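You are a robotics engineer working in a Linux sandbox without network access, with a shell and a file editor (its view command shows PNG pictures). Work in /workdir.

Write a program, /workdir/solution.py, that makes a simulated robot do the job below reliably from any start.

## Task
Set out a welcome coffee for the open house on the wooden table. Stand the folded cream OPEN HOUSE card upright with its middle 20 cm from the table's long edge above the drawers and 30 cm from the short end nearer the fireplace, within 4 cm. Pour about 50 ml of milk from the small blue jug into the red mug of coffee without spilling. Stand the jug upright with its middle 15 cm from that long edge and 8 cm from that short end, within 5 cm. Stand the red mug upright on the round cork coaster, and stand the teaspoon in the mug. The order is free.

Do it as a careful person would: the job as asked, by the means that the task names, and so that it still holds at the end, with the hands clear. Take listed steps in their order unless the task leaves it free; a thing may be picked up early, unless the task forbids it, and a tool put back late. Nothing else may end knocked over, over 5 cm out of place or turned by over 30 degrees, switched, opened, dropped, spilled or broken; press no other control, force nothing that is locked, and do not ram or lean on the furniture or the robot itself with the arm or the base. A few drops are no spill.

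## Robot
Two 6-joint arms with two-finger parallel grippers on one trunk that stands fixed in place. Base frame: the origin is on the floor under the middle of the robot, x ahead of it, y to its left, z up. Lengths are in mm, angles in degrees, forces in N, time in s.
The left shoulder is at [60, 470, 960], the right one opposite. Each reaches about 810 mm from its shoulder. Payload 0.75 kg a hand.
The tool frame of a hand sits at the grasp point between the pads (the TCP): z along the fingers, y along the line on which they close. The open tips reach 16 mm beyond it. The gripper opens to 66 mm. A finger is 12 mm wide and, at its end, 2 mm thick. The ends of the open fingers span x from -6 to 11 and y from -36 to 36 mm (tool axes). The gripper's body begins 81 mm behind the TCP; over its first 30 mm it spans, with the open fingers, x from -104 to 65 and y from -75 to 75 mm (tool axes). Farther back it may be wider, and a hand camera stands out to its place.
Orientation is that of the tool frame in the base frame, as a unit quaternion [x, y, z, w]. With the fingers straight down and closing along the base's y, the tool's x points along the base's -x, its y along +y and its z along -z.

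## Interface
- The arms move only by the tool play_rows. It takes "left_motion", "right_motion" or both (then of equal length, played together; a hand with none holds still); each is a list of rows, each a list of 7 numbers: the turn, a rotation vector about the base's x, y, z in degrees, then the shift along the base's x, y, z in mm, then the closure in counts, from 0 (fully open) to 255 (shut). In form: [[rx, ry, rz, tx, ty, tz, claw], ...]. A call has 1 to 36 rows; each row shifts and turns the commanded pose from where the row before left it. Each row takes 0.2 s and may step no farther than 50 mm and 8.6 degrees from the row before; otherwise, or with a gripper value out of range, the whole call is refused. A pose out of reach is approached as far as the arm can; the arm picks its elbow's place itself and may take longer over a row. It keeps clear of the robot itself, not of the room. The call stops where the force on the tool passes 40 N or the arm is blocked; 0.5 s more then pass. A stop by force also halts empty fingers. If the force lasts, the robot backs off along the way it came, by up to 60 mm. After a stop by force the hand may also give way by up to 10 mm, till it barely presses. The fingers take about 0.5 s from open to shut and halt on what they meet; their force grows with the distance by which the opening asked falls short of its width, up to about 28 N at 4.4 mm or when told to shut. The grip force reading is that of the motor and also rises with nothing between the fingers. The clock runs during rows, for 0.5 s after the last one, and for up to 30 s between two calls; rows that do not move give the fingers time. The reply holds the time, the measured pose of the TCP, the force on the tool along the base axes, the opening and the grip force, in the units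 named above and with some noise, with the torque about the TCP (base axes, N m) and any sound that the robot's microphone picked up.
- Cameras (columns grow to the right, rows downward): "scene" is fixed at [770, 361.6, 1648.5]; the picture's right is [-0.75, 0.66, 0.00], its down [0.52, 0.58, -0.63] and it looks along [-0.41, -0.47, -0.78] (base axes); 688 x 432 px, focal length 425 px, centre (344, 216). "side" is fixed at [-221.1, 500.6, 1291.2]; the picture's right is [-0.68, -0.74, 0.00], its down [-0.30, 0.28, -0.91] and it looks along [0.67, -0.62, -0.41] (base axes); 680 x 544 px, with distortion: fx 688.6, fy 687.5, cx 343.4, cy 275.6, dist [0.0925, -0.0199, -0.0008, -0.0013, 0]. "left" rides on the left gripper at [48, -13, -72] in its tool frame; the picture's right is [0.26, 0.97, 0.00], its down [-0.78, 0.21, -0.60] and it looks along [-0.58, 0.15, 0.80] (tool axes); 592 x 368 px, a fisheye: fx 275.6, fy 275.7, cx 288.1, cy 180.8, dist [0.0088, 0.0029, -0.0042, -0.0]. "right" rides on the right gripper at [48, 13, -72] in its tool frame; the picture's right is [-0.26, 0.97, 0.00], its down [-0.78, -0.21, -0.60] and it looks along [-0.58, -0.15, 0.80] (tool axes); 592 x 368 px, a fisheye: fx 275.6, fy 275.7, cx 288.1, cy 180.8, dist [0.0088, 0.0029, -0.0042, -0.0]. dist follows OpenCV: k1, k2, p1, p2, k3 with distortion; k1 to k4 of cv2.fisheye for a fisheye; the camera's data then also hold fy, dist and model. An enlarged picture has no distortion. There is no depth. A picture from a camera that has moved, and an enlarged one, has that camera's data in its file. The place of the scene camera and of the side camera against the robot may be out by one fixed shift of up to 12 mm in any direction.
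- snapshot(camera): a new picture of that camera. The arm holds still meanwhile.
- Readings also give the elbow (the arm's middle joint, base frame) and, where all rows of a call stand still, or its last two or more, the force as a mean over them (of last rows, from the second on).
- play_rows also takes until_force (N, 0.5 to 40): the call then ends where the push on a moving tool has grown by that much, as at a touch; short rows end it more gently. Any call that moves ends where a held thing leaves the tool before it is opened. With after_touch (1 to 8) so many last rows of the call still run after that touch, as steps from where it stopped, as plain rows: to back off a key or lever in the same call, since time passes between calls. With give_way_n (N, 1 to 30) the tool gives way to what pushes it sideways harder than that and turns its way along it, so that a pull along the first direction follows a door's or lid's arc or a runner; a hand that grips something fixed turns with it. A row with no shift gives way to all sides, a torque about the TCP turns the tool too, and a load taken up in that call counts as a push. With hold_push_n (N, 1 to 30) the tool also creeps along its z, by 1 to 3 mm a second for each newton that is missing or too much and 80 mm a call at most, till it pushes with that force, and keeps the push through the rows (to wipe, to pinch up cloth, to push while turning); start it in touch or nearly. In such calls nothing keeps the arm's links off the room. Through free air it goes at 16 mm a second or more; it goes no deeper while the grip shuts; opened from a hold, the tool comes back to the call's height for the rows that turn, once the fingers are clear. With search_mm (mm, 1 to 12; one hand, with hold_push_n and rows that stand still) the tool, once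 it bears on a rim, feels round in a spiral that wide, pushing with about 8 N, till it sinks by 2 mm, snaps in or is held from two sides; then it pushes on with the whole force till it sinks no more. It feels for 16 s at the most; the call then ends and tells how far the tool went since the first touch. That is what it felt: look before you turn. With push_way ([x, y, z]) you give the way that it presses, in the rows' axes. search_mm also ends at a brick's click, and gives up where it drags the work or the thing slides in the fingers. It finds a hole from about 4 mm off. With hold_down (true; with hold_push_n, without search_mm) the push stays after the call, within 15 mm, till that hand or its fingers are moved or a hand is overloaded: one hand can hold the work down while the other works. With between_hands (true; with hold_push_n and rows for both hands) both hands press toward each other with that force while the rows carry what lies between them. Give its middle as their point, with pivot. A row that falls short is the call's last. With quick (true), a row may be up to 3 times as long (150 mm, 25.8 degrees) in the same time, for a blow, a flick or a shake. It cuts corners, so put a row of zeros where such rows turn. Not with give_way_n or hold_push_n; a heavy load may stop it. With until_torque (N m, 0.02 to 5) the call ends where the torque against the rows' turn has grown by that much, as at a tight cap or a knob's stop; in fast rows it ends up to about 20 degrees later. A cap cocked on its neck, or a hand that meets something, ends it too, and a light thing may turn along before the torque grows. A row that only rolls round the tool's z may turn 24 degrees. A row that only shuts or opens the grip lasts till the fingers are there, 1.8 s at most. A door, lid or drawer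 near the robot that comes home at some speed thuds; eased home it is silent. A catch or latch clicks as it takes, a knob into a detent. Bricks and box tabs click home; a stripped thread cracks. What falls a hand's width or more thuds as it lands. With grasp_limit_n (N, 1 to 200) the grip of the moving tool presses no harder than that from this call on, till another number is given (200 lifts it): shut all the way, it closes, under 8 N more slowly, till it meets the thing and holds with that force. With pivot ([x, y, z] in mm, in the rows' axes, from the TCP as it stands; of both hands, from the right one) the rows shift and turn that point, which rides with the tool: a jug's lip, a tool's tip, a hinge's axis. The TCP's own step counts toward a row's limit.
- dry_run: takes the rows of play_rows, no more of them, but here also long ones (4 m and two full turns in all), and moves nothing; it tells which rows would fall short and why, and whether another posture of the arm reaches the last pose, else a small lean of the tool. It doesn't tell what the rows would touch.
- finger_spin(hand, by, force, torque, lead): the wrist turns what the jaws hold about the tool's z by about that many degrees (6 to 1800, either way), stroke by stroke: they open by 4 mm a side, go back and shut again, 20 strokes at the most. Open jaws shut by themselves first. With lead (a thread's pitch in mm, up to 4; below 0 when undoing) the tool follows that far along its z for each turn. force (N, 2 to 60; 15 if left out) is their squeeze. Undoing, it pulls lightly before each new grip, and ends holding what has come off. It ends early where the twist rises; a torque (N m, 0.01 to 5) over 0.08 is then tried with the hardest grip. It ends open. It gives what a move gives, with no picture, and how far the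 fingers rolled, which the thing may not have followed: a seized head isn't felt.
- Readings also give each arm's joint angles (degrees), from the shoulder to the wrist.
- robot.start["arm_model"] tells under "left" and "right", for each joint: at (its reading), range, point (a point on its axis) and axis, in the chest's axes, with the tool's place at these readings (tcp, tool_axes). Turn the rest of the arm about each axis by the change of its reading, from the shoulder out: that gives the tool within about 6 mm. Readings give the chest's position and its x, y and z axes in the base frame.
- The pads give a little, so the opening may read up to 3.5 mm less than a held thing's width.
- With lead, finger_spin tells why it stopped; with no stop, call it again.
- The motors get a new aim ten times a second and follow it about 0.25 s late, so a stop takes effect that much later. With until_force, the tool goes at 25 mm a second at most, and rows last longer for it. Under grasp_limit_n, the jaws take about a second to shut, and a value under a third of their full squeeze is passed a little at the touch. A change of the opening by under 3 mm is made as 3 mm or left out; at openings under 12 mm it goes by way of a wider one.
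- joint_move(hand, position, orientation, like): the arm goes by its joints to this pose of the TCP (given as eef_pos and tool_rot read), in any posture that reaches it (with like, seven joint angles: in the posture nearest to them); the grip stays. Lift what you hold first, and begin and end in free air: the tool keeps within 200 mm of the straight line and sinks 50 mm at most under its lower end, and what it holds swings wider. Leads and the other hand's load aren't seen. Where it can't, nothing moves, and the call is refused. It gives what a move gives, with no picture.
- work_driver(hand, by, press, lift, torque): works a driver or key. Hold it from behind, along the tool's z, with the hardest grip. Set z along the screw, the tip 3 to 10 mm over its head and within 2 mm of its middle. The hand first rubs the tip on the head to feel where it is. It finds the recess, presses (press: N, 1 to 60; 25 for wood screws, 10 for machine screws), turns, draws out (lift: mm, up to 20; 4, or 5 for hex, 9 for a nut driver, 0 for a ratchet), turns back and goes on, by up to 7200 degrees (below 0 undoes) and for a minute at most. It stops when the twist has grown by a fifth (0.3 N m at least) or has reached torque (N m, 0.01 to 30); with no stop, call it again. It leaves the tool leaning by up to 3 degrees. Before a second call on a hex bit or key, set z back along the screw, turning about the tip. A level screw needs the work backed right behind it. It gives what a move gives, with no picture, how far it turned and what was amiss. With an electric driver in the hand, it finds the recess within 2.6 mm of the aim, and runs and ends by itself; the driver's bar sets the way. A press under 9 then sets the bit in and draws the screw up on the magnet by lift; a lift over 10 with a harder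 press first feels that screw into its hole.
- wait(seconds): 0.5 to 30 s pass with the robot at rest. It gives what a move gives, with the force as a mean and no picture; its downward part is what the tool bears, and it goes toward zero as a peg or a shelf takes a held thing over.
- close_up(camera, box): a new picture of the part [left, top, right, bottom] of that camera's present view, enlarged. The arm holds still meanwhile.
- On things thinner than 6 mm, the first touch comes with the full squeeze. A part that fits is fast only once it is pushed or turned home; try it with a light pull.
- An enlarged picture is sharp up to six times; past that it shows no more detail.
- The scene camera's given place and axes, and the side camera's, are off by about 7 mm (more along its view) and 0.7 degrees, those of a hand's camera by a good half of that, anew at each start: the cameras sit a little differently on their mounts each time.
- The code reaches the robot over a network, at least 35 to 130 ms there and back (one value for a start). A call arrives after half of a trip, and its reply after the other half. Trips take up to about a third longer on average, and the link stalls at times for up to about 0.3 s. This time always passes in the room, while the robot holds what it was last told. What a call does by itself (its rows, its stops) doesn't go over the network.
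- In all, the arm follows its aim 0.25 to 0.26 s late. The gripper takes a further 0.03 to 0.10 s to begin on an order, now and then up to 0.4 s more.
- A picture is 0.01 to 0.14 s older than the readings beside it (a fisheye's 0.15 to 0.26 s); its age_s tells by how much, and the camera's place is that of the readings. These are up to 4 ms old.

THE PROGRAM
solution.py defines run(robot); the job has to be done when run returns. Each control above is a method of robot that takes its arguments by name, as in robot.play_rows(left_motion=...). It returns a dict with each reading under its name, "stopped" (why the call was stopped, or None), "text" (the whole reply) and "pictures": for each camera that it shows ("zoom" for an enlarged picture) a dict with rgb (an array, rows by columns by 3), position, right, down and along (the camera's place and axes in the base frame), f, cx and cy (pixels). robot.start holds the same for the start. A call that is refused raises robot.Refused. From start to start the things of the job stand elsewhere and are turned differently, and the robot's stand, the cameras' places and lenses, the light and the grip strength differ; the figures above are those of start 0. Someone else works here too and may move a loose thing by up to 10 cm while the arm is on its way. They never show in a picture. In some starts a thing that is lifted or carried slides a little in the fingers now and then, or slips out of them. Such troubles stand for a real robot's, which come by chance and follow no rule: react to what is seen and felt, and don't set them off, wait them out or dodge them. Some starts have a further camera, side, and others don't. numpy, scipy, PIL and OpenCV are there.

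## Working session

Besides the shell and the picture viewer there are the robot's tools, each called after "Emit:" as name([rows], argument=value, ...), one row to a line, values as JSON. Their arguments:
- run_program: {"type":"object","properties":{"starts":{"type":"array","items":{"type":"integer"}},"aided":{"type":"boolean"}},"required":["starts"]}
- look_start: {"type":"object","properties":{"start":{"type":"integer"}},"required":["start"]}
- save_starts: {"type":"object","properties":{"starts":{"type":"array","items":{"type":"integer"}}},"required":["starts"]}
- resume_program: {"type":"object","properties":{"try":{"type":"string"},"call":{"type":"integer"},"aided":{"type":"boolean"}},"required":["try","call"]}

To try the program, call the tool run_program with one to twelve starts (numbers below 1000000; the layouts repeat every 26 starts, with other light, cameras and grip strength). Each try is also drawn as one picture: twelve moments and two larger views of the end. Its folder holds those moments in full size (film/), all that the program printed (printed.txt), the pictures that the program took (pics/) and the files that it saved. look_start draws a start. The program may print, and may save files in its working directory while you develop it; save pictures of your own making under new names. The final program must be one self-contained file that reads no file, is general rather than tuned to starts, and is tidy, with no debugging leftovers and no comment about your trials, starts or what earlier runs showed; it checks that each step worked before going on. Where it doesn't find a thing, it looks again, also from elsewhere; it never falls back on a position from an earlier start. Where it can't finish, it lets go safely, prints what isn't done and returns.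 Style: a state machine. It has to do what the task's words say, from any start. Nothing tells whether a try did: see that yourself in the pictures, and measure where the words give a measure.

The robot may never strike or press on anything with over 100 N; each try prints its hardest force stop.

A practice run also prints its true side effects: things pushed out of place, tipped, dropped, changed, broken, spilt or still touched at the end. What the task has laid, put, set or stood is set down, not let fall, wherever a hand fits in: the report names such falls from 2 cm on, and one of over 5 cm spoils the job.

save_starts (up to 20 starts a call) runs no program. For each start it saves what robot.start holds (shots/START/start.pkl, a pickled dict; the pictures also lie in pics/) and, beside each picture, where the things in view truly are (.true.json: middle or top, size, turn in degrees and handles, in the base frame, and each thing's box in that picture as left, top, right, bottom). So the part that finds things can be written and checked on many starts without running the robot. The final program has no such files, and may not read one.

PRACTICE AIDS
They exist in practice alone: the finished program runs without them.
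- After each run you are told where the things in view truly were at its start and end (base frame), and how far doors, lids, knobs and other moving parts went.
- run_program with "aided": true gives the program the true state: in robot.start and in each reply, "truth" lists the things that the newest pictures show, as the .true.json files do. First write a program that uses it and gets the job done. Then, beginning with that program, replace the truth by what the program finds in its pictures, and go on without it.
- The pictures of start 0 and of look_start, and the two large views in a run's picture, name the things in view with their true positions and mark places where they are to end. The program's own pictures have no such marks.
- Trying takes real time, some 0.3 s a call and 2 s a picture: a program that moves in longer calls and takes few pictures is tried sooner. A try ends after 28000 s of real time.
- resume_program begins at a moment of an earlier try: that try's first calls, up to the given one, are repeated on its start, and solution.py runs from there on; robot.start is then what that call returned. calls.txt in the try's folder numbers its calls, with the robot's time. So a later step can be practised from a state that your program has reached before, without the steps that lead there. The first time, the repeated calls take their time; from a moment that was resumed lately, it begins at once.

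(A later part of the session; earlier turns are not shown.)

```bash
cd /workdir; cat src/40_arm.py src/45_motion.py
```

```text
# ----------------------------------------------------------------------------
# The arm: kinematics and body.
# ----------------------------------------------------------------------------

FULL_OPENING, EMPTY_OPENING = 66.0, 1.0
FLANGE = np.array([[0, 0, 1], [0, 1, 0], [-1, 0, 0.0]])


def box_points(x, y, z, spacing=16.0):
    ticks = [np.linspace(a, b, int((b - a) / spacing) + 2) for a, b in (x, y, z)]
    grid = np.stack(np.meshgrid(*ticks, indexing="ij"), -1)
    on_face = np.ones(grid.shape[:3], bool)
    on_face[1:-1, 1:-1, 1:-1] = False
    return grid[on_face]


# A finger, from its tip back: z, least and greatest x, least and greatest distance from its pad.
FINGER = np.array([(16, -1.7, 8.1, -0.3, 1.4), (-14, -11.9, 14.5, 2.4, 13), (-42, -22, 22, 3, 35), (-58, -20, 24, 3, 42),
                   (-81, -16, 20, 3, 42)])
PALM = [box_points((-28, 32), (-75, 75), (-111, -81)), box_points((36, 65), (-25, 25), (-92, -66)),
        box_points((-104, -30), (-25, 25), (-140, -85)), box_points((-35, 30), (-30, 30), (-235, -111), 25)]
PALM_POINTS = np.vstack(PALM)


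def finger_corners(side, opening, sections=FINGER):
    return np.array([[[x0, y0, z], [x1, y0, z], [x1, y1, z], [x0, y1, z]]
                     for z, x0, x1, y0, y1 in sections]) * [1, side, 1] + [0, side * opening / 2, 0]


@functools.cache
def finger_points(opening):
    rails = [finger_corners(side, opening)[:, k] for side in (1, -1) for k in range(4)]
    return np.vstack([polyline(rail, 7.0) for rail in rails])


class FingerTips:
    """The ends of the two fingers, as the hand's own camera sees them."""

    def __init__(self, opening):
        self.parts = [Wedge(finger_corners(side, opening, FINGER[:2]).reshape(-1, 3)) for side in (1, -1)]

    def bulk(self, p):
        return np.full(p.shape[:-1], 99.0)


class Wedge:
    """A convex body between four front and four back corners; its back has no outline."""

    kind = "dark"

    def __init__(self, corners):
        self.corners = corners

    def outline(self, eye):
        view = self.corners - eye
        flat = view @ tool_axes(view.mean(0), np.array([1.0, 0, 0]))
        hull = cv2.convexHull((flat[:, :2] / flat[:, 2:]).astype(np.float32), returnPoints=False).ravel()
        points, normals = [], []
        for a, b in zip(hull, np.roll(hull, -1)):
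            if min(a, b) < 4:
                line = polyline(self.corners[[a, b]], 1.0)
                line = (line[1:] + line[:-1]) / 2
                n = unit(np.cross(view[a], view[b]))
                points.append(line)
                normals.append(np.tile(-np.sign(n @ view.mean(0)) * n, (len(line), 1)))
        return np.vstack(points), np.vstack(normals)


class Kinematics:
    """A six-joint arm with a spherical wrist, measured from the robot's own model of itself."""

    JOINTS = [0, 1, 3, 4, 5, 6]

    def __init__(self, model, chest):
        at, axis, point = (np.array(model[k])[self.JOINTS] for k in ("at", "axis", "point"))
        self.low, self.high = np.array(model["range"])[self.JOINTS].T
        self.shoulder = np.round(chest) + point[1]
        self.upper, self.fore = length(point[2] - point[1]), length(point[4] - point[2])
        self.hand = length(model["tcp"] - point[4])
        self.crook = math.degrees(math.acos((point[2] - point[1])[2] / self.upper)) - at[1]
        if (point[2] - point[1])[:2] @ (point[4] - point[1])[:2] < 0:
            self.crook = -self.crook - 2 * at[1]
        mirror = np.sign(axis[0, 2])
        self.signs = np.array([mirror, 1, 1, mirror, 1, mirror])

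    def chain(self, q):
        """The tool's pose, and a point on and the axis of each joint."""
        a = q * self.signs
        waist = rot_z(a[0])
        elbow = self.shoulder + waist @ rot_y(a[1] + self.crook)[:, 2] * self.upper
        fore = waist @ rot_y(a[1] + a[2] - 90)
        wrist = elbow + fore[:, 0] * self.fore
        bent = fore @ rot_x(a[3]) @ rot_y(a[4])
        tool = pose(bent @ rot_x(a[5]) @ FLANGE, wrist + bent[:, 0] * self.hand)
        points = np.array([self.shoulder, self.shoulder, elbow, wrist, wrist, wrist])
        axes = np.array([UP, waist[:, 1], waist[:, 1], fore[:, 0], bent[:, 1], bent[:, 0]]) * self.signs[:, None]
        return tool, points, axes

    def tool(self, q):
        return self.chain(q)[0]

    def jacobian(self, q, point):
        """The twist about a point of the hand for one degree of each joint."""
        _, points, axes = self.chain(q)
        return np.vstack([axes.T, np.radians(np.cross(axes, point - points)).T])

    def solve(self, T):
        """The joint angles for tool poses, with the elbow up and the wrist bent down; NaN where there are none."""
        R = T[..., :3, :3] @ FLANGE.T
        x, y, z = np.moveaxis(T[..., :3, 3] - self.hand * R[..., 0] - self.shoulder, -1, 0)
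        cosine = (x * x + y * y + z * z - self.upper ** 2 - self.fore ** 2) / (2 * self.upper * self.fore)
        bend = np.arccos(np.where(np.abs(cosine) < 0.999, cosine, np.nan))
        raised = np.arctan2(np.hypot(x, y), z) - np.arctan2(self.fore * np.sin(bend), self.upper + self.fore * cosine)
        waist = np.arctan2(y, x)
        cw, sw, cp, sp = (f(a)[..., None] for a in (waist, raised + bend - np.pi / 2) for f in (np.cos, np.sin))
        outward, across = cw * R[..., 0, :] + sw * R[..., 1, :], cw * R[..., 1, :] - sw * R[..., 0, :]
        along, above = cp * outward - sp * R[..., 2, :], sp * outward + cp * R[..., 2, :]
        wrist = [np.arctan2(across[..., 0], -above[..., 0]), np.arccos(np.clip(along[..., 0], -1, 1)),
                 np.arctan2(along[..., 1], along[..., 2])]
        return (np.degrees(np.stack([waist, raised, bend, *wrist], -1)) + [0, -self.crook, self.crook, 0, 0, 0]) * self.signs

    def leeway(self, q):
        """How many degrees the joints are from their limits and a straight wrist. A stretched elbow counts too,
        as its friction then reads like a blow."""
        low = np.maximum(self.low, [-np.inf, -np.inf, -np.inf, -np.inf, 8, -np.inf])
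        elbow = np.interp(q[..., 2] - self.crook, (0, 10, 39, 180), (-10, 0, 3, 144))
        return np.nan_to_num(np.minimum(np.minimum(q - low, self.high - q).min(-1), elbow), nan=-99)

    def skeleton(self, q):
        """Points spread over the hand and along the arm's links."""
        tool, points, _ = self.chain(q)
        return np.vstack([apply(tool, np.vstack([PALM_POINTS[::5], finger_points(40)[::8]])), polyline(points[1:4], 30)])

    def bodies(self, T, q, opening):
        """The arm as convex clouds of points: the fingers first."""
        points = self.chain(q)[1]
        parts = [finger_corners(side, opening).reshape(-1, 3) for side in (1, -1)] + PALM
        cube = box_points(*[(-30, 30)] * 3, 99)
        links = [np.vstack([points[a] + cube, points[b] + cube]) for a, b in ((2, 3), (1, 2))]
        return [apply(T, part) for part in parts] + links


# ----------------------------------------------------------------------------
# Motion.
# ----------------------------------------------------------------------------

class Trouble(Exception):
    """A step did not work out."""


# How far the command runs ahead of each joint while it turns in its positive and its negative direction.
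LEAD = np.array([[0.15, -0.35, 0.1, 0.2, 0.2, 0.2], [-0.15, -2.6, -0.75, -0.2, -0.4, -0.2]])


class Arm:
    """One arm, moved along paths of true joint angles in spite of its soft joints."""

    def __init__(self, link, name):
        start = link.robot.start
        self.link, self.name, self.other = link, name, None
        self.kinematics = Kinematics(start["arm_model"][name], start["chest position"])
        self.joints = Joints(self.kinematics)
        self.take_in(start)
        self.hand = Placed(np.eye(4), self.joints)
        self.camera = Placed(inv(self.hand.T) @ camera_pose(start["pictures"][name]), self.hand)
        self.reset()
        self.claw, self.load = 255 * (1 - self.opening / FULL_OPENING), None

    def reset(self):
        """Forget the command and what has been learnt about its lead."""
        self.command, self.lead = None, LEAD.copy()

    def take_in(self, reply):
        self.joints.read = np.array(reply[self.name + "_joint angles"], float)[Kinematics.JOINTS]
        self.opening = reply[self.name + "_width"]

    @property
    def q(self):
        return self.joints.read + self.joints.value

    def tool(self, q):
        return self.kinematics.tool(q) @ self.hand.local

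    def solve(self, T):
        return self.kinematics.solve(T @ inv(self.hand.local))

    def leeway(self, T):
        return self.kinematics.leeway(self.solve(T))

    def straight(self, poses, leeway, spacing=12.0):
        """The joint path along straight lines through tool poses; None if the arm cannot follow it."""
        steps = [poses[0]]
        for A, B in zip(poses, poses[1:]):
            twist = twist_between(A, B)
            count = math.ceil(max(length(twist[3:]), 3 * length(twist[:3]), 1) / spacing)
            steps += [twisted(A, twist * k / count) for k in range(1, count + 1)]
        path = self.solve(np.array(steps))
        if self.kinematics.leeway(path[1:]).min() > leeway and np.abs(np.diff(path, axis=0)).max() < 2.5 * spacing:
            return path
        return None

    def anchor(self):
        """Rows count from the commanded pose. Where that isn't known, command the one that holds the arm still."""
        if self.command is None:
            self.command = self.joints.read + self.lead.mean(0)
            T = self.kinematics.tool(self.command)
            with contextlib.suppress(Trouble):
                self.link.call("joint_move", hand=self.name, position=T[:3, 3].tolist(),
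                               orientation=Rotation.from_matrix(T[:3, :3]).as_quat().tolist(),
                               like=np.insert(self.command, 2, 0).tolist())
        return self.command

    def play(self, commands, still=0, **options):
        """Send joint commands, one a row."""
        rows, before = [], self.kinematics.tool(self.anchor())
        for command in commands:
            now = self.kinematics.tool(command)
            twist = twist_between(before, now)
            count = math.ceil(max(length(twist[:3]) / 8.4, length(twist[3:]) / 48, 1e-3))
            rows += [[*map(float, twist / count), round(self.claw)]] * count
            before, self.command = now, command
        rows += [[0.0] * 6 + [round(self.claw)]] * still
        for k in range(0, len(rows), 36):
            reply = self.link.call("play_rows", **{self.name + "_motion": rows[k:k + 36]}, **options)
            if reply["stopped"] or "out of reach" in reply["text"]:
                self.command = None
                raise Trouble(f"the {self.name} arm was stopped: {reply['stopped'] or 'out of reach'}")

    def follow(self, path, speed, learn=True):
        """Go along a joint path at this speed (mm/s), with a gentle start and end."""
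        path = np.vstack([self.q, path]) - self.joints.value
        tools = [self.kinematics.tool(q) for q in path]
        steps = [twist_between(A, B) for A, B in zip(tools, tools[1:])]
        run = np.r_[0, np.cumsum([max(length(s[3:]), 4.5 * length(s[:3]), 1e-3) for s in steps])]
        count = math.ceil(run[-1] / (0.2 * speed)) + 2
        pace = np.minimum(np.minimum(np.arange(count), np.arange(count)[::-1]) + 1, 3)
        marks = np.cumsum(pace) / pace.sum() * run[-1]
        here, ahead, commands = path[0], self.anchor() - path[0], []
        for q in np.stack([np.interp(marks, run, c) for c in path.T], -1):
            ahead = np.clip(ahead + 12 * (q - here), self.lead[1], self.lead[0])
            commands.append(q + ahead)
            here = q
        self.play(commands, still=1)
        if (np.abs(self.command - self.joints.read - LEAD.mean(0)) > (LEAD[0] - LEAD[1]) / 2 + 2.6).any():
            self.reset()
        elif learn and speed <= 80:
            self.learn(ahead == self.lead)

    def learn(self, pulling):
        """Take the present lead of the joints that were last pulled one way as their lead for that way."""
        self.lead = np.where(pulling, self.command - self.joints.read, self.lead)
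        least = 0.4 * (LEAD[0] - LEAD[1])
        self.lead[0] = np.where(pulling[1], np.maximum(self.lead[0], self.lead[1] + least), self.lead[0])
        self.lead[1] = np.minimum(self.lead[1], self.lead[0] - least)
        self.lead = np.clip(self.lead, LEAD - 2, LEAD + 2)

    def settle(self, q, within):
        """Correct the joints one by one until the tool is this near (mm) to where they put it."""
        self.link.call("wait", seconds=0.5)
        for attempt in range(8):
            off = q - self.q
            effect = self.kinematics.jacobian(q, self.hand.at) * [[2], [2], [2], [1], [1], [1]]
            wrong = np.linalg.norm(effect, axis=0) * np.abs(off) > 0.45 * within
            error = length(effect @ off)
            if error < within or not wrong.any():
                return
            if attempt == 4 and error > 2.5 * within:
                self.reset()
            command, pulling = self.anchor(), np.array([wrong & (off > 0), wrong & (off < 0)])
            aim = np.where(wrong, q - self.joints.value + (pulling * self.lead).sum(0), command)
            self.play([(command + aim) / 2, aim], still=1)
            self.learn(pulling)
        if error > 10:
            raise Trouble(f"the {self.name} arm does not get to its aim")

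    def relax(self):
        """Stand still with the command drawn back from the joints' lead, so that the arm does not creep."""
        limit = (LEAD[0] - LEAD[1]) / 4
        command = self.anchor()
        self.play([command + np.clip(self.joints.read + self.lead.mean(0) - command, -limit, limit)], still=1)

    def go(self, poses, speed, within=None, learn=True):
        """Move the tool along straight lines through poses."""
        path = self.straight([self.hand.T, *poses], leeway=-6)
        if path is None:
            raise Trouble(f"the {self.name} arm cannot reach along its way")
        self.follow(path[1:], speed, learn)
        if within:
            self.settle(path[-1], within)

    def set_fingers(self, opening, force=200):
        self.claw = 255 * (1 - opening / FULL_OPENING)
        self.play([], still=3, grasp_limit_n=force)


class Link:
    """The connection to the robot; every reply brings the readings of both arms up to date."""

    def __init__(self, robot):
        self.robot = robot
        self.arms = [Arm(self, name) for name in ("left", "right")]
        self.arms[0].other, self.arms[1].other = self.arms[::-1]

    def call(self, control, **arguments):
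        try:
            reply = getattr(self.robot, control)(**arguments)
        except self.robot.Refused as refusal:
            raise Trouble(f"{control} was refused: {refusal}") from refusal
        for arm in self.arms:
            if arm.name + "_width" in reply:
                arm.take_in(reply)
        return reply
```

```bash
cd /workdir; cat src/50_room.py
```

```text
# ----------------------------------------------------------------------------
# The room: where things are, kept up to date from all cameras.
# ----------------------------------------------------------------------------

# Standard deviations of corrections: three turns, then three shifts.
ON_TABLE = [0.05, 0.05, 10, 6, 6, 0.1]
IN_HAND = [3, 3, 3, 3, 3, 3]
HAND_SLACK = np.array([0.3, 0.3, 0.3, 1.2, 1.2, 1.2])


def verdict(shares):
    """Whether a thing's outline met its edges in the pictures; None if it was hardly in view."""
    met, seen = np.moveaxis(shares, -1, 0)
    overall, clear_view = met.sum(0) > 0.5 * seen.sum(0) - 0.12, (met > np.maximum(0.6, 0.75 * seen)).any(0)
    return bool((overall | clear_view).all()) if seen.sum(0).max() > 0.25 else None


class Room:
    """The things, the table's corner and the true places of cameras and hands."""

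    def __init__(self, link):
        self.link, self.arms, self.belief = link, link.arms, Belief()
        self.table, self.slab = Placed(np.eye(4)), Thing(Slab(), np.eye(4))
        self.things, self.missing, self.sighted = {}, set(SHAPES), set()
        self.corner = self.free_area = self.spoon_turn = None
        self.cameras = {arm.name: arm.camera for arm in self.arms}
        self.lenses = link.robot.start["pictures"]
        self.fixed = [name for name in ("scene", "side") if name in self.lenses]
        for name in self.fixed:
            self.cameras[name] = Placed(camera_pose(self.lenses[name]))
            self.belief.admit(self.cameras[name], [0.6, 0.6, 0.6, 8, 8, 9])
        for arm in self.arms:
            self.belief.admit(arm.joints, [0.8, 1, 1, 2.5, 2.5, 2.5])
            self.belief.admit(arm.camera, [0.3, 0.3, 0.3, 3.5, 3.5, 3.5])

    @property
    def middle(self):
        """A point amid the things, or in front of the robot while none is known."""
        return np.median([t.at for t in self.things.values()] or [[450, 0, TABLE_Z]], axis=0)

    def riding_on(self, carrier):
        return [t for t in self.things.values() if t.rides_on(carrier)]

    def spot(self, inward, along):
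        """The point of the table that is so far from its long edge and from its short end."""
        return apply(self.corner, [inward, -along, 0])

    def measures(self, points):
        return apply(inv(self.corner), points)[..., :2] * [1, -1]

    def beyond_free_area(self, points):
        """How far points lie toward the table's clutter, or too near its edge."""
        measures = self.measures(points)
        return np.maximum(measures - self.free_area - 30, 3 * (30 - measures)).max(-1).clip(0)

    def layout(self):
        return {name: (t.parent, t.local) for name, t in self.things.items()}

    def changed_since(self, layout, by):
        """Whether a part of any thing has moved by so much against what carries it."""
        for name, thing in self.things.items():
            parent, before = layout.get(name, (None, None))
            if parent is not thing.parent:
                return True
            moves = apply(thing.local, thing.shape.cloud) - apply(before, thing.shape.cloud)
            if thing.shape is not DIPPED_SPOON and np.linalg.norm(moves, axis=1).max() > by:
                return True
        return False

    def stand(self, name, T):
        """Believe a thing to stand upright under a pose: on the coaster if it is the mug and over it."""
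        coaster = self.things.get("coaster")
        raised = name == "mug" and coaster and length((T[:2, 3] - coaster.at[:2])) < 0.8 * Disc.radius
        thing = self.things.setdefault(name, Thing(SHAPES[name], T))
        thing.shape = SHAPES[name]
        thing.place(standing(T[:2, 3], yaw_of(T), TABLE_Z + (Disc.height if raised else 0)), self.table)

    @contextlib.contextmanager
    def supposing(self, name, T):
        """Take a standing thing to be elsewhere for a while."""
        thing = self.things[name]
        real = thing.local
        thing.place(T, self.table)
        yield
        thing.put(real, self.table)

    def dip(self, turn, slope=31):
        """Believe the spoon to lean in the mug."""
        spoon = self.things["spoon"]
        self.belief.dismiss(spoon)
        spoon.shape, self.spoon_turn = DIPPED_SPOON, turn
        spoon.put(spoon_in_mug(turn, slope), self.things["mug"])

    def forget(self, name):
        self.missing.discard(name)
        if name in self.things:
            self.belief.dismiss(self.things.pop(name))

    def picture(self, name, focus=None):
        """A picture of a camera, enlarged on the points of focus; None if they are out of its view."""
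        if focus is None:
            return self.masked(name, self.link.call("snapshot", camera=name)["pictures"][name])
        lens = Picture(self.lenses[name], self.cameras[name])
        size = np.array(lens.free.shape[::-1])
        pixels = lens.project(focus)
        middle, half = (pixels.max(0) + pixels.min(0)) / 2, np.maximum(np.ptp(pixels, axis=0) / 2 + 6, size / 14)
        box = np.clip([middle - half, middle + half], 0, size).astype(int)
        if (box[1] - box[0]).min() < 24:
            return None
        return self.masked(name, self.link.call("close_up", camera=name, box=box.ravel().tolist())["pictures"]["zoom"])

    def masked(self, name, data):
        picture = Picture(data, self.cameras[name])
        for arm in self.arms:
            bodies = arm.kinematics.bodies(arm.hand.T, arm.q, arm.opening)
            picture.hide(bodies[:2] if arm.name == name else bodies)
        return picture

    def close_ups(self, things, margin):
        corners = box_points(*[(-margin, margin)] * 2, (0, 1), 999)
        focus = np.vstack([t.cloud[::3, None] + corners for t in things]).reshape(-1, 3)
        return [p for p in (self.picture(name, focus) for name in self.fixed) if p]

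    def calibrate_mount(self, arm, pictures):
        """Find where the hand's camera sits from where it sees the finger tips; False if it does not see them."""
        tips = Thing(FingerTips(arm.opening), np.eye(4), arm.hand)
        for picture in pictures:
            picture.free[3:-3, 3:-3] = 1
            picture.refresh()
        shifts = np.vstack([square_grid(11, 1.0) + depth * UP for depth in range(-12, 13, 2)])
        tried = np.hstack([0 * shifts, shifts @ arm.camera.T[:3, :3].T])
        scores = sum(agreement(p, tips, tried, slack=1.0) for p in pictures)
        arm.camera.value = arm.camera.value - np.r_[0, 0, 0, shifts[scores.argmax()]]
        cov, shares = adjust(self.belief, pictures, [tips], (2.5, 2, 1.5, 1, 1))
        if shares[0][..., 0].max(0).min() < 0.5:
            self.belief.assume(self.belief.mean)
            return False
        self.belief.cov, self.belief.mean = cov, self.belief.values
        return True

    def keep(self, picture):
        """Tie a picture of a hand's camera to the table for later use."""
        picture.camera = Placed(inv(self.table.T) @ picture.T, self.table)
        return picture

    def register(self, picture):
        """Fit the place of a kept picture to the things as they are now believed to stand."""
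        belief = Belief()
        belief.admit(picture.camera, [0.5, 0.5, 0.5, 5, 5, 5])
        adjust(belief, [picture], [t for name, t in self.things.items() if name not in self.missing], blockers=self.blockers())

    def search_table(self, pictures, names):
        """Give each of these things its likeliest place anywhere on the table in front of the robot."""
        for name in sorted(names):
            _, T = search(pictures, SHAPES[name], np.array([450, 0, TABLE_Z]), 500, tries=6)
            if T is not None:
                self.stand(name, T)
                self.missing.add(name)

    def fix_corner(self, pictures, goals):
        """Find the table's corner, and take the strip that the things and their goals span as free of clutter."""
        places = np.array([t.at for t in self.things.values()])
        score, corner = find_corner(pictures, places, self.blockers())
        if score < 0.5:
            return False
        self.corner = corner
        self.belief.dismiss(self.table)
        self.free_area = np.maximum(np.max(goals, axis=0), [0, self.measures(places)[:, 1].max()])
        return True

    def blockers(self):
        return [t for t in self.things.values() if t.shape.height > 30] + [self.slab]

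    def fit(self, pictures):
        """Fit everything to the pictures; returns the covariance and a verdict by thing."""
        things = {name: t for name, t in self.things.items() if t.shape is not DIPPED_SPOON}
        for thing in things.values():
            thing.put(thing.local, thing.parent)
            self.belief.admit(thing, ON_TABLE if thing.parent is self.table else IN_HAND)
        cov, shares = adjust(self.belief, pictures, list(things.values()), blockers=self.blockers())
        return cov, dict(zip(things, map(verdict, shares)))

    def observe(self, arms, doubt=0.0):
        """Bring the belief up to date with pictures of these arms' cameras and the fixed ones."""
        for arm in arms:
            arm.relax()
            arm.hand.put(np.eye(4), arm.joints)
            self.belief.admit(arm.hand, HAND_SLACK * (1 if arm.load is None else 2))
        if self.corner is None:
            self.belief.admit(self.table, [1e-3, 1e-3, 3, 40, 40, 1e-3])
        near = [self.picture(arm.name) for arm in arms]
        if not self.things:
            return near
        pictures = near + self.close_ups(self.things.values(), 25)
        self.align_cameras(pictures, doubt)
        before = self.layout()
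        cov, verdicts = self.fit(pictures)
        doubted = [name for name in verdicts if verdicts[name] is False]
        if any([self.seek(name, pictures) for name in doubted]):
            pictures = near + self.close_ups(self.things.values(), 25)
            cov, verdicts = self.fit(pictures)
        self.belief.cov, self.belief.mean = cov, self.belief.values
        self.sighted = {name for name in verdicts if verdicts[name]}
        self.missing -= self.sighted
        for name in set(doubted) - self.sighted:
            parent, local = before[name]
            self.things[name].put(local, parent)
            if parent is self.table:
                self.missing.add(name)
        if self.spoon_turn is not None and "spoon" in self.missing and "mug" in self.sighted:
            self.seek_spoon_in_mug(pictures)
        return pictures

    def align_cameras(self, pictures, doubt):
        """Bring the cameras that are known too roughly for a fit near to their places."""
        things = [t for t in self.things.values() if t.parent is self.table]
        at_things = np.hstack([np.radians(np.cross(np.eye(3), self.middle).T), np.eye(3)])
        for picture in pictures:
            L = self.belief.lever(picture.camera)
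            cov = L @ self.belief.cov @ L.T
            if np.trace(at_things @ cov @ at_things.T) > 7 ** 2:
                align(self.belief, picture, things, cov + np.diag([0] * 3 + [doubt ** 2] * 3))

    def seek(self, name, pictures):
        """Search for a thing that isn't seen where it was believed to be; True if there is a likelier place."""
        thing = self.things[name]
        if thing.parent is self.table:
            pictures = pictures + self.close_ups([thing], 130)
            found = [search(pictures, thing.shape, thing.at, 200), sweep(pictures, thing.shape, thing.T, 12)]
        else:
            found = [swing(pictures, thing)]
        score, T = max(found, key=first)
        half_hidden = thing.parent is self.table and any(arm.load for arm in self.arms)
        if score < sum(agreement(p, thing, np.zeros((1, 6)))[0] for p in pictures) + (0.2 if half_hidden else 0.03):
            return False
        if thing.parent is self.table:
            self.stand(name, T)
        else:
            thing.place(T, thing.parent)
        return True

    def seek_spoon_in_mug(self, pictures):
        """See whether the spoon has stayed in the mug in which it was let go, and which way it leans."""
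        swings, slopes = np.array(list(itertools.product(range(-60, 61, 3), range(22, 35, 3)))).T
        poses = self.things["mug"].T @ [spoon_in_mug(self.spoon_turn + swing, slope) for swing, slope in zip(swings, slopes)]
        scores = sum(handle_shows(picture, poses) for picture in pictures) - np.abs(swings) / 300 - np.abs(slopes - 31) / 60
        if scores.max() > 0.25:
            self.dip(self.spoon_turn + swings[scores.argmax()], slopes[scores.argmax()])
            self.missing.discard("spoon")

    def level(self, arm, low, high):
        """The level of the drink between two bounds, as an arm's camera and the fixed ones see it; else None."""
        mug = self.things["mug"]
        focus = mug.at + box_points((-50, 50), (-50, 50), (60, 110), 999)
        pictures = [self.picture(name, focus) for name in (arm.name, *self.fixed)]
        scores = sum(waterline(p, mug, [self.things["jug"]]) for p in pictures if p) * (LEVELS > low) * (LEVELS < high)
        if scores.max() < 0.2:
            return None
        weights = np.maximum(scores - 0.6 * scores.max(), 0) * (np.abs(LEVELS - LEVELS[scores.argmax()]) < 2)
        return weights @ LEVELS / weights.sum()
```

```bash
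cd /workdir; cat src/60_plan.py src/65_grips.py
```

```text
# ----------------------------------------------------------------------------
# Planning: clearances, ways through the air and places to look from.
# ----------------------------------------------------------------------------

HOVER, LIFT = 60.0, 20.0
# Distances from other things that must be kept, and that are ample: as a rule, and for fine work.
MARGINS, FINE_MARGINS = (6, 22), (3, 11)


def shortfall(value, least, enough):
    """A cost that is zero for a value that is enough, and forbids one under the least."""
    return np.where(value < least, np.inf, (np.maximum(enough - value, 0) / (enough - least)) ** 2)


def cheapest(options, refine, limit):
    """The best (cost, result) that `refine` makes of (lower bound, option) pairs, of which it tries only a few."""
    best = np.inf, None
    for k, (bound, option) in enumerate(sorted(options, key=first)):
        if bound >= best[0] - 0.03 or k >= (limit if best[1] else 5 * limit):
            break
        best = min(best, refine(option), key=first)
    return best


def clearance(points, obstacles):
    """The least distance of the points from the things."""
    least = 99.0
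    for thing in obstacles:
        local = apply(inv(thing.T), points)
        near = local[((local - thing.shape.middle) ** 2).sum(-1) < (thing.shape.extent + 70) ** 2]
        if len(near):
            least = min(least, thing.shape.gap(near).min())
    return least


def hand_clearance(room, poses, opening, ignore=()):
    """The least distance of the hand in these poses from the things, the trunk and the table."""
    palm = np.vstack([apply(T, PALM_POINTS) for T in poses])
    points = np.vstack([palm] + [apply(T, finger_points(round(opening))) for T in poses])
    obstacles = [t for t in room.things.values() if t not in ignore] + [room.slab]
    return min(clearance(points, obstacles), palm[:, 2].min() - TABLE_Z - 10)


def swept(arm, path):
    """Points of the space that an arm takes up along a joint path."""
    return np.vstack([arm.kinematics.skeleton(q) for q in path])


def arm_clearance(arm, q, points):
    """About how far an arm in a posture is from the other one, which is given by points."""
    return cdist(arm.kinematics.skeleton(q), points).min() - 80


def path_clearance(room, arm, path, opening, load, hold, touching=()):
    """The least distance from anything else along a joint path. `load` are the things that ride along, and
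    `hold` is the pose in the room against which the hand holds them."""
    hands = [arm.tool(q) for q in path]
    gap = min(hand_clearance(room, hands, opening, load), arm_clearance(arm.other, arm.other.q, swept(arm, path[::2])))
    if load:
        cloud = apply(inv(hold), np.vstack([t.cloud for t in load]))
        others = [t for t in room.things.values() if t not in load and t not in touching] + [room.slab]
        gap = min(gap, clearance(np.vstack([apply(T, cloud) for T in hands]), others))
    return gap


def joint_line(a, b, spacing=3.0):
    return np.linspace(a, b, int(np.abs(b - a).max() / spacing) + 2)


def travel(room, arm, goal):
    """Take a hand that holds nothing that could spill through the air to a posture."""
    start, load = arm.q, room.riding_on(arm.hand)
    if np.isnan(goal).any():
        raise Trouble(f"the {arm.name} arm cannot reach its aim")
    lowest = np.vstack([finger_points(round(arm.opening))] + [apply(inv(arm.hand.T), t.cloud) for t in load])

    def room_on(path):
        height = min(apply(arm.tool(q), lowest)[:, 2].min() for q in path) - TABLE_Z
        return min(height, path_clearance(room, arm, path, arm.opening, load, arm.hand.T))

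    ways, at_start = [], room_on([start]) - 2
    enough = min(35, at_start, room_on([goal]) - 2)
    for up, down in sorted(itertools.product((0, 8, 18, 30), repeat=2), key=sum):
        corners = [start, start - [0, up, 0, 0, 0, 0], goal - [0, down, 0, 0, 0, 0], goal]
        path = np.vstack([joint_line(a, b) for a, b in zip(corners, corners[1:])])
        ways.append((room_on(path), path))
        if ways[-1][0] >= enough:
            break
    gap, path = max(ways, key=first)
    if gap < min(3, at_start):
        raise Trouble(f"the {arm.name} arm finds no free way")
    arm.follow(path, 200)


def rest_posture(room, arm):
    """A posture beside the table in which the arm hides least from the fixed cameras."""
    places = [t.at for t in room.things.values()] + [room.middle]
    spots = np.vstack([at + square_grid(60, 30) + 40 * UP for at in places])

    def hidden(q):
        cost = 0.002 * abs(q[0] + 10)
        for name, weight in zip(room.fixed, (1.0, 0.5)):
            lens = Picture(room.lenses[name], room.cameras[name])
            lens.hide(arm.kinematics.bodies(arm.tool(q), q, FULL_OPENING))
            cost += weight * (1 - lens.read(lens.free, lens.project(spots)).mean())
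        return cost

    return min((np.array([waist, shoulder, elbow, 0, 180 - shoulder - elbow, 0.0])
                for waist in (-34, -10, 12) for shoulder, elbow in ((-10, 92), (-32, 112))), key=hidden)


def viewpoints(arm, target, leeway, step=30):
    """Postures well over the table from which the hand's camera looks at a point, and the camera's places."""
    turns = np.array([pose(tool_axes(rot(tilt * heading(toward)) @ -UP, heading(roll))) for tilt, toward, roll
                      in itertools.product((5, 20, 35, 50), range(0, 360, step), range(0, 360, 30))])
    hands = np.concatenate([shifted(turns @ pose(None, -distance * unit([-0.4, 0, 0.9]) - arm.camera.local[:3, 3]), target)
                            for distance in (290, 340, 400, 470, 550, 650)])
    lowest = (hands[:, 2, :3] @ np.vstack([PALM_POINTS, [0, 0, 16]]).T).min(1) + hands[:, 2, 3]
    postures = arm.solve(hands)
    good = (arm.kinematics.leeway(postures) > leeway) & (lowest > TABLE_Z + 180) & (np.abs(postures[:, 3]) < 60)
    return postures[good], (hands[good] @ arm.camera.local)[:, :3, 3]


def unlike_views(arm, target, count):
    """A few near viewpoints that differ as much as can be."""
    postures, eyes = viewpoints(arm, target, 20)
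    if not len(postures):
        return []
    distances = np.linalg.norm(eyes - target, axis=1)
    postures = postures[distances < np.sort(distances)[:80].max() + 1]
    chosen = [arm.q]
    while len(chosen) <= count:
        gaps = np.linalg.norm((postures[:, None] - chosen) * [2, 2, 2, 1.5, 1.5, 0.6], axis=-1)
        chosen.append(postures[gaps[:, 0].argmin() if len(chosen) == 1 else gaps[:, 1:].min(1).argmax()])
    return sorted(chosen[1:], key=lambda q: q[5])


def wall_in_sight(mug_at, eye, screens):
    """The share of the mug's far wall, at the height of the drink, that is seen from a place past convex screens."""
    wall = np.array([MUG_BORE * heading(bearing(eye - mug_at) + a) + 64 * UP for a in range(116, 245, 8)])
    sight = eye - mug_at - wall
    seen = np.linalg.norm((wall + sight * (MUG.height - wall[:, 2:]) / sight[:, 2:])[:, :2], axis=1) < MUG_BORE - 3
    axes = tool_axes(mug_at - eye, UP)

    def flat(points):
        view = (points - eye) @ axes
        return (view[:, :2] / np.maximum(view[:, 2:], 1) * length(eye - mug_at)).astype(np.float32)

    spots = flat(mug_at + wall).tolist()
    for screen in screens:
        hull = cv2.convexHull(flat(screen))
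        seen &= [cv2.pointPolygonTest(hull, spot, True) < -3 for spot in spots]
    return seen.mean()


def lookout(room, arm, busy, screens, shunned):
    """The posture from which an arm best sees the level in the mug past `screens`, clear of the points `busy`
    that the other arm sweeps, and from another side than the bearings in `shunned`."""
    mug = room.things["mug"]
    options = []
    for q, eye in zip(*viewpoints(arm, mug.at + 80 * UP, 10, step=15)):
        coarse = length(eye - mug.at) / 400 / max(length(unit(eye - mug.at)[:2]), 0.1)
        tried = sum(abs(wrap(bearing(eye - mug.at) - side)) < 20 for side in shunned)
        options.append((0.3 * coarse + 3 * (1 - wall_in_sight(mug.at, eye, screens)) + tried + abs(q[3]) / 300, q))

    def refine(option):
        cost, q = option
        return cost + shortfall(arm_clearance(arm, q, busy), 20, 45), [q]

    _, found = cheapest([(cost, (cost, q)) for cost, q in options], refine, len(options))
    return found[0] if found else arm.q


def reach_cost(arm, hands):
    """Plans made before a grasp keep some leeway for the thing to shift in the fingers."""
    return shortfall(arm.leeway(hands), 1.5 if arm.load else 3, 20)


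def access_cost(arm, hands):
    """What it costs in nearness to the arm's limits to take or leave a thing with the hand in these poses."""
    return np.max([reach_cost(arm, T) for T in (hands, backed(hands, HOVER), shifted(hands, LIFT * UP))], axis=0)


def approach_cost(room, hand, grip, ignore):
    """What it costs in nearness to things for the open hand to come to a pose, or to leave it."""
    gap = hand_clearance(room, [backed(hand, d) for d in (0, 20, 40, HOVER)], grip.opening, ignore)
    return shortfall(gap, *grip.margins)


def sweep_cost(room, arm, thing, grip, poses, touching, margins=MARGINS):
    """What it costs in nearness to things and to the arm's limits to move a held thing through poses."""
    path = arm.straight([T @ grip.held for T in poses], leeway=1, spacing=20)
    if path is None:
        return np.inf
    gap = path_clearance(room, arm, path, grip.opening, room.riding_on(thing), thing.T @ grip.held, touching)
    return shortfall(gap, *margins) + shortfall(arm.kinematics.leeway(path).min(), 1, 18)


def carry_way(room, arm, thing, grip, start, end):
    """The cheapest way for an upright thing, as low over the table as it can be: (cost, poses)."""
    aside = np.cross(unit((end - start)[:3, 3] * [1, 1, 0]), UP)
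    # A wide turn may have to go the long way round, for the wrist's sake.
    spins = (0, 180) if abs(wrap(yaw_of(end) - yaw_of(start))) > 60 else (0,)
    options = []
    for height in (LIFT, 35, 75, 120):
        a, b = (shifted(T, UP * max(0, TABLE_Z + height - apply(T, thing.shape.cloud)[:, 2].min())) for T in (start, end))
        for detour, spin in itertools.product((0, 45, -45, 90, -90, 140, -140), spins):
            middle = shifted(blend(a, b, 0.5) @ pose(rot_z(spin)), aside * detour)
            beyond = room.beyond_free_area(middle[:3, 3]) * (detour != 0)
            if beyond < 1.5 * height:
                cost = (height - LIFT) / 30 + abs(detour) / 250 + beyond / 100 + spin / 900
                options.append((cost, (cost, [a, middle, b] + [end] * int(b[2, 3] > end[2, 3] + 2))))

    def refine(option):
        cost, poses = option
        return cost + sweep_cost(room, arm, thing, grip, poses, [room.things.get("coaster")]), poses

    return cheapest(options, refine, len(options))


class Aim:
    """What is to be done with a held thing: a choice of moves, each a row of its poses with a cost. It is let go
    after the move unless another aim follows. Without `level` it may take any way to the move's beginning."""

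    def __init__(self, moves, costs, touching=(), margins=MARGINS, level=True, then=None):
        self.moves, self.costs = np.asarray(moves), np.asarray(costs, float)
        self.touching, self.margins, self.level, self.then = touching, margins, level, then

    def bounds(self, arm, held):
        """A lower bound on the cost of each move, for each of many poses of the hand on the thing."""
        hands = self.moves @ held[:, None, None]
        reach = reach_cost(arm, hands).max(-1)
        if self.then:
            return self.costs + reach + self.then.bounds(arm, held).min(1, keepdims=True)
        return self.costs + np.maximum(reach, reach_cost(arm, backed(hands[:, :, -1], HOVER)))

    def plan(self, room, arm, thing, grip, start, limit=8):
        """Choose a move and the way to it: (cost, (index of the move, way))."""
        costs = self.bounds(arm, grip.held[None])[0]
        if self.level:
            costs = costs + np.abs(wrap(yaw_of(self.moves[:, 0]) - yaw_of(start))) / 400

        def refine(k):
            move = self.moves[k]
            cost, way = costs[k] + sweep_cost(room, arm, thing, grip, move, self.touching, self.margins), None
            if cost < np.inf and self.then:
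                cost += self.then.plan(room, arm, thing, grip, move[0], 2)[0] - self.then.bounds(arm, grip.held[None]).min()
            elif cost < np.inf:
                cost += approach_cost(room, move[-1] @ grip.held, grip, room.riding_on(thing))
            if cost < np.inf and self.level:
                extra, way = carry_way(room, arm, thing, grip, start, move[0])
                cost += extra
            return cost, (k, way)

        return cheapest(zip(costs, itertools.count()), refine, limit)


def plan_pick(room, thing, grips, aim, limit=8):
    """Choose an arm and a grip that also suit the aim: (cost, (arm, grip, index of the move, way))."""
    options = []
    for arm in room.arms:
        costs = access_cost(arm, thing.T @ np.array([grip.T for grip in grips]))
        for grip, cost in zip(grips, costs):
            if cost < np.inf:
                cost += grip.cost + approach_cost(room, thing.T @ grip.T, grip, [thing])
            if cost < np.inf:
                options.append((cost + aim.bounds(arm, grip.held[None]).min(), (cost, arm, grip)))

    def refine(option):
        cost, arm, grip = option
        extra, choice = aim.plan(room, arm, thing, grip, thing.T @ grip.T @ inv(grip.held), 3)
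        return cost + extra, choice and (arm, grip, *choice)

    return cheapest(options, refine, limit)


def prospects(room, poses, grips, aim):
    """A lower bound on the cost of picking a thing up in each of the poses and going on to the aim."""
    hands, held = np.array([grip.T for grip in grips]), np.array([grip.held for grip in grips])
    own = np.array([grip.cost for grip in grips])
    return np.min([access_cost(arm, poses[:, None] @ hands) + own + aim.bounds(arm, held).min(1) for arm in room.arms],
                  axis=(0, 2))


# ----------------------------------------------------------------------------
# Where the things are held, and the moves that are made with them.
# ----------------------------------------------------------------------------

# The hand's pose in the thing's frame as it closes and once it holds, the opening before the grasp,
# the range of openings that hold, the limit of the squeeze, a cost, and the margins to other things.
Grip = collections.namedtuple("Grip", "T held opening widths force cost margins", defaults=[MARGINS])


def pinch(point, slant, side, at=(3.2, 0, 16)):
    """The hand closing along y and leaning toward x, with the spot `at` of its fingers on a point."""
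    R = tool_axes(rot_y(slant) @ -UP, np.array([side, 0.0, 0]))
    return pose(R, point - R @ at)


def rim_grips(radius, height, turns, slants, sag):
    """One finger inside a vessel and one outside, at these bearings from its handle. Once it is lifted,
    the vessel's far side sinks by the angle `sag`."""
    grips = []
    for turn, slant, side in itertools.product(turns, slants, (1, -1)):
        tips, hand = pose(rot_z(turn + 90)) @ pose(None, [0, -radius, height]), pinch([-0.18 * slant, 0, 0], slant, side)
        grips.append(Grip(tips @ hand, tips @ pose(rot_x(sag)) @ hand, 26, (2, 9), 200, abs(slant) / 80))
    return grips


def mug_grips(level):
    return rim_grips(37, max(74, level + 7), range(50, 311, 20), (0, 15, -15, 30, -30), 1.6)


def jug_grips():
    return rim_grips(28.3, 74, (40, -40), (0, 10, -10, 20, -20), -2.8)


def card_grips():
    """Gently, over the ridge. A hand that comes a little from the side tips the card into line with itself."""
    def hand(slant, roll, side):
        return pose(rot_x(roll), [0, 0, 37]) @ pinch([0, 0, -3], slant, side)

    return [Grip(hand(slant, roll, side), hand(slant, roll / 5, side), 40, (3, 30), 7, (slant / 70) ** 2 + abs(roll) / 20)
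            for slant in (0, 15, -15, 28, -28, 40, -40, 50, -50) for roll in (0, 10, -10, 20, -20) for side in (1, -1)]


def spoon_grips():
    """With the tips down on the table, best near the end of the handle. Where room is short they open less."""
    grips = []
    for x, slant, side in itertools.product((98, 106, 88, 72, 55), (34, 28, 20, 10, 0), (1, -1)):
        T = pinch([x, 0, 0], slant, side, (8.1 if side > 0 else -1.7, 0, 16))
        cost = abs(slant - 20) / 60 + abs(x - 98) / 25
        grips.append(Grip(T, T, 23, (2.5, 13), 200, cost, FINE_MARGINS))
        grips.append(Grip(T, T, 15, (2.5, 13), 200, cost + 0.5, (1.5, 11)))
    return grips


def setting(room, name, poses, costs, support=None):
    """The aim of standing a thing in one of the poses, which cost more the nearer they are to other things."""
    thing = room.things[name]
    others = [t for t in room.things.values() if t is not support and not t.rides_on(thing)]
    clouds = np.vstack([t.cloud for t in others] + [np.zeros((1, 3))])
    gaps = [min(clearance(trial.cloud, others), clearance(clouds, [trial])) for trial in (Thing(SHAPES[name], T) for T in poses)]
    moves = [[shifted(T, LIFT * UP), T] for T in poses]
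    return Aim(moves, costs + shortfall(np.array(gaps), *MARGINS), touching=list(room.things.values()), level=name != "spoon")


def dipping(room):
    """The aim of lowering the spoon through the middle of the mug's mouth, best leaning toward the mug's handle."""
    mug, moves, costs = room.things["mug"], [], []
    for turn, slope in itertools.product(range(0, 360, 10), (26, 16)):
        centred = mug.T @ spoon_in_mug(turn, slope, 0)
        moves.append([shifted(centred, 112 * UP), shifted(centred, 55 * UP), mug.T @ spoon_in_mug(turn, slope, 24)])
        costs.append(abs(wrap(turn)) / 200 + (26 - slope) / 20)
    return Aim(moves, costs, touching=[mug], margins=FINE_MARGINS, level=False)


SIDES, TILTS = np.arange(0, 360, 10), (0, 15, 30, 45, 60, 75, 88)


def tilted_jug(mug_at, side, tilt):
    """The jug's pose when it is tilted over a mug, coming from the bearing `side`."""
    R = rot_z(side) @ rot_y(-tilt)
    out = np.interp(tilt, (0, 15, 30, 60), (54, 35, 19, 17))
    above = np.interp(tilt, (0, 15, 30, 45, 60), (24, 32, 38, 20, 15))
    return pose(R, mug_at + out * heading(side) + (MUG.height + above) * UP - R @ JUG_LIP)


def beside_cost(turns):
    """What it costs to bring the jug to a side of the mug that is so many degrees from its handle or the spoon."""
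    return 4 * shortfall(np.abs(wrap(turns)), -1, 110)


def pouring(mug_at, costs, then):
    """The aim of tilting the jug over the mug from one of the sides."""
    return Aim([[tilted_jug(mug_at, side, tilt) for tilt in TILTS] for side in SIDES], costs, margins=FINE_MARGINS, then=then)


def pouring_screens(arm, jug, held, mug):
    """The convex bodies that may hide the inside of the mug while the jug is in this pose."""
    body = apply(jug, JUG.body[0].points[::2, ::3].reshape(-1, 3))
    return [body[body[:, 2] > mug.at[2] + MUG.height - 5]] + arm.kinematics.bodies(jug @ held, arm.solve(jug @ held), 4)
```

```bash
cd /workdir; sed -n 1,270p src/90_job.py
```

```text
# ----------------------------------------------------------------------------
# The job: a state machine. Each state is a method that returns the next one.
# ----------------------------------------------------------------------------

# Goals: how far from the long edge and the short end; how far off a thing may be put, and be found afterwards.
Goal = collections.namedtuple("Goal", "measures leeway tolerance")
GOALS = {"card": Goal((200, 300), 22, 32), "jug": Goal((150, 80), 26, 38)}
# The point of a thing that counts as its middle; that of the jug lies a little toward its handle.
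MIDDLES = {"card": (0, 0, 0), "jug": (9, 0, 0)}

MILK_ML = 50.0
ML_PER_MM = math.pi * MUG_BORE ** 2 / 1000
ML_PER_DEGREE = 4.0
FIRST_TILT, LAST_TILT = 40.0, 100.0

# The things in their best order, with what has to be found for each.
NEEDS = {"spoon": {"spoon", "mug"}, "card": {"card"}, "mug": {"mug", "coaster"}, "jug": {"jug", "mug"}}
MOST_TRIES = 7
# A plan that costs less than this is taken without looking for another.
EASY = 1.6


class Errand:
    """One thing being moved. `aim` makes its aim from where things are now."""

    def __init__(self, name, thing, aim, arm, grip, move, way):
        self.name, self.thing, self.aim, self.arm, self.grip = name, thing, aim, arm, grip
        self.move, self.way = move, way
        self.replans = self.setbacks = 0

    @property
    def hold(self):
        """The hand's pose in the frame of the held thing."""
        return inv(self.thing.local)


class Milk:
    """How far the pouring has got. `gauged` is the steepest tilt that the known level accounts for."""

    def __init__(self):
        self.first_level = self.level = self.mug_at = self.side = self.hold = None
        self.tilt = self.steepest = self.gauged = 0.0
        self.lookouts = []

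    @property
    def poured(self):
        return 0.0 if self.level is None else (self.level - self.first_level) * ML_PER_MM

    @property
    def enough(self):
        return self.poured > MILK_ML - 6


class Job:
    def __init__(self, robot):
        self.link = Link(robot)
        self.room = Room(self.link)
        self.errand, self.milk = None, Milk()
        self.tries, self.looks = collections.Counter(), collections.Counter()
        self.rests, self.views = {}, []
        self.checked = False

    def run(self):
        state = self.survey
        while state:
            try:
                state = state()
            except Trouble as trouble:
                print(f"{state.__name__}: {trouble}")
                state = self.recover

    # What is done, and what is aimed at.

    def done(self, name):
        things = self.room.things
        if not NEEDS[name] <= things.keys() - self.room.missing or self.room.corner is None:
            return False
        thing = things[name]
        if name == "spoon":
            return thing.parent is things["mug"]
        if name == "mug":
            return length((thing.at - things["coaster"].at)[:2]) < 12
        off = length(self.room.measures(apply(thing.T, MIDDLES[name])) - GOALS[name].measures)
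        return off < GOALS[name].tolerance and (name == "card" or self.milk.enough)

    def grips(self, name):
        if name == "mug":
            return mug_grips(self.milk.level or 0)
        return {"spoon": spoon_grips, "card": card_grips, "jug": jug_grips}[name]()

    def aim(self, name):
        if name == "spoon":
            return dipping(self.room)
        if name == "mug":
            return self.coaster_aim()
        if name == "card" or self.milk.enough or self.milk.steepest >= LAST_TILT:
            return self.goal_aim(name)
        mug = self.room.things["mug"]
        costs = self.side_costs(mug.T) / 4
        if self.errand and self.milk.side is not None:
            costs = costs + np.abs(wrap(SIDES - self.milk.side)) / 60
        return pouring(mug.at, costs, then=self.goal_aim("jug"))

    def goal_aim(self, name):
        goal, poses, costs = GOALS[name], [], []
        offsets = np.vstack([np.zeros(3), circle(goal.leeway / 2, 0, 4), circle(goal.leeway, 0, 8)])
        for offset, yaw in itertools.product(offsets, range(0, 360, 15)):
            poses.append(standing(self.room.spot(*goal.measures) + offset - rot_z(yaw) @ MIDDLES[name], yaw, TABLE_Z))
            costs.append(0.6 * (length(offset) / goal.leeway) ** 2)
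        return setting(self.room, name, poses, costs)

    def side_costs(self, mug):
        """What it costs to pour from each side of a mug in this pose."""
        leaning = bearing(self.room.things["spoon"].local[:3, 0]) if self.done("spoon") else 0
        beyond = self.room.beyond_free_area(np.array([tilted_jug(mug[:3, 3], side, 0)[:3, 3] for side in SIDES]))
        return beside_cost(SIDES - yaw_of(mug)) + beside_cost(SIDES - yaw_of(mug) - leaning) + beyond / 20

    def coaster_aim(self):
        """The mug goes on the coaster turned so that the jug can get at it and past it."""
        room, yaws = self.room, np.arange(0, 360, 15)
        coaster, jug = room.things["coaster"], room.things.get("jug")
        poses = [standing(coaster.at, yaw, TABLE_Z + Disc.height) for yaw in yaws]
        costs = beside_cost(yaws - bearing(room.spot(*GOALS["jug"].measures) - coaster.at)) / 8
        if jug and not self.milk.enough:
            pour = pouring(poses[0][:3, 3], 0 * SIDES, then=None)
            for k, T in enumerate(poses):
                pour.costs = self.side_costs(T)
                costs[k] += 3 * min(prospects(room, jug.T[None], jug_grips(), pour)[0], 3)
        return setting(room, "mug", poses, costs - costs.min(), support=coaster)

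    def aside_aim(self, name, onward=False, clear_of=None):
        """Some free spot near by: one from which the thing can go on to its goal, or one away from another thing."""
        room = self.room
        spots = [room.spot(u, v) for u, v in itertools.product(*(np.arange(55, end + 1, 35) for end in room.free_area))]
        poses = np.array([standing(spot, yaw, TABLE_Z) for spot in spots for yaw in range(0, 360, 30)])
        costs = np.linalg.norm(poses[:, :2, 3] - room.things[name].at[:2], axis=1) / 400
        if onward:
            costs = costs + prospects(room, poses, self.grips(name), self.aim(name))
        if clear_of is not None:
            costs = costs + 3 * shortfall(np.linalg.norm(poses[:, :2, 3] - clear_of[:2], axis=1), 110, 220)
        return setting(room, name, poses, costs)

    def plan(self, name, aim, **options):
        """The cheapest errand that takes a thing to an aim: (cost, errand)."""
        thing, aim = self.room.things[name], functools.partial(aim, name, **options)
        cost, choice = plan_pick(self.room, thing, self.grips(name), aim())
        return cost, choice and Errand(name, thing, aim, *choice)

    def after(self, errand):
        """Suppose an errand to be done."""
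        aim = errand.aim()
        return self.room.supposing(errand.name, aim.then.moves[0, -1] if aim.then else aim.moves[errand.move, -1])

    def plan_to_goal(self, name):
        """Take a thing to its goal, or to a stop from which that is easier: (cost of all stages, first errand)."""
        direct = self.plan(name, self.aim)
        if direct[0] < (np.inf if name == "spoon" else EASY):
            return direct
        cost, errand = self.plan(name, self.aside_aim, onward=True)
        if cost < direct[0]:
            with self.after(errand):
                cost += 0.3 + self.tries[name] + self.plan(name, self.aim)[0]
        return min(direct, (cost, errand), key=first)

    def next_errand(self, waiting):
        """Go on with the first waiting thing that can be moved. If that is hard, see whether it gets easier with
        another thing at its goal or set aside."""
        for name in waiting:
            best, at = self.plan_to_goal(name), self.room.things[name].at
            others = [other for other in ("mug", "jug", "card") if other != name and self.may_try(other)]
            helps = [(0.2, other, self.aim, {}) for other in others if other in waiting]
            helps += [(1.0 + self.tries[other], other, self.aside_aim, {"onward": True, "clear_of": at}) for other in others]
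            for extra, other, aim, options in helps:
                if best[0] > EASY + extra:
                    cost, errand = self.plan(other, aim, **options)
                    if errand:
                        with self.after(errand):
                            best = min(best, (extra + max(0, cost - EASY) + self.plan_to_goal(name)[0], errand), key=first)
            if best[0] < np.inf:
                return best[1]
        return None

    def may_try(self, name):
        return NEEDS[name] <= self.room.things.keys() and self.tries[name] < MOST_TRIES

    # Steps that several states share.

    def rest_arms(self):
        """Take the arms out of the way, the one that worked first."""
        for arm in sorted(self.link.arms, key=lambda arm: arm.hand.at[2]):
            if arm not in self.rests:
                self.rests[arm] = rest_posture(self.room, arm)
            if np.abs(arm.q - self.rests[arm]).max() > 8:
                travel(self.room, arm, self.rests[arm])

    def holds(self):
        return self.errand.arm.opening > EMPTY_OPENING

    def watch(self):
        """Look at the held thing and all else, with the other hand too if it is posted by the mug."""
        arm = self.errand.arm
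        self.room.observe([arm, arm.other] if self.milk.side is not None else [arm])
        if not self.holds():
            raise Trouble(f"the {self.errand.name} is no longer held")

    def read_level(self):
        """Measure the level in the mug; False if it is not to be seen."""
        milk = self.milk
        rise = 6 + 2 * (milk.steepest - milk.gauged) * ML_PER_DEGREE / ML_PER_MM
        bounds = (35, 80) if milk.level is None else (milk.level - 1.5, milk.level + rise)
        level = self.room.level(self.errand.arm.other, *bounds)
        if level is not None:
            milk.first_level, milk.level, milk.gauged = milk.first_level or level, level, milk.steepest
        return level is not None

    # The states.

    def survey(self):
        """Find the things, and learn where the hands and cameras truly are by looking at them from several sides."""
        room, bulky = self.room, SHAPES.keys() - {"spoon"}
        room.search_table([room.masked("scene", room.lenses["scene"])], bulky)
        self.rest_arms()
        room.observe([])
        if room.missing & bulky:
            room.search_table([room.picture("scene")], room.missing & bulky)
            room.observe([])
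        self.rests.clear()
        for arm in self.link.arms:
            views, pictures = unlike_views(arm, room.middle + 20 * UP, 4), []
            for q in views[::-1]:
                travel(room, arm, q)
                pictures.append(room.picture(arm.name))
                if len(pictures) >= 3 and room.calibrate_mount(arm, pictures):
                    break
            for q in views:
                travel(room, arm, q)
                self.views.append(room.keep(room.observe([arm], doubt=10)[0]))
            self.rest_arms()
        for picture in self.views:
            room.register(picture)
        room.search_table(self.views + [room.picture(name) for name in room.fixed], SHAPES)
        return self.inspect

    def inspect(self):
        """With the hands out of the way, see where everything is."""
        self.errand = self.milk.side = None
        self.rest_arms()
        self.room.observe([])
        return self.search if self.room.missing else self.choose

    def search(self):
        """Look for a missing thing from another side."""
        room = self.room
        name = min(room.missing)
        self.looks[name] += 1
        if self.looks[name] > 6:
            print(f"the {name} is not to be found")
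            room.forget(name)
        else:
            where = room.things[name].at if name in room.things and self.looks[name] < 4 else room.middle
            self.look_from_elsewhere(where, self.looks[name])
            if name in room.missing:
                room.search_table([self.views[-1], room.picture("scene")], room.missing)
                self.look_from_elsewhere(where, self.looks[name])
        for found in self.looks.keys() & room.sighted:
            del self.looks[found]
        return self.search if room.missing else self.choose

    def look_from_elsewhere(self, where, turn):
        """Observe a place through the camera of the nearer arm, from one of several viewpoints."""
```

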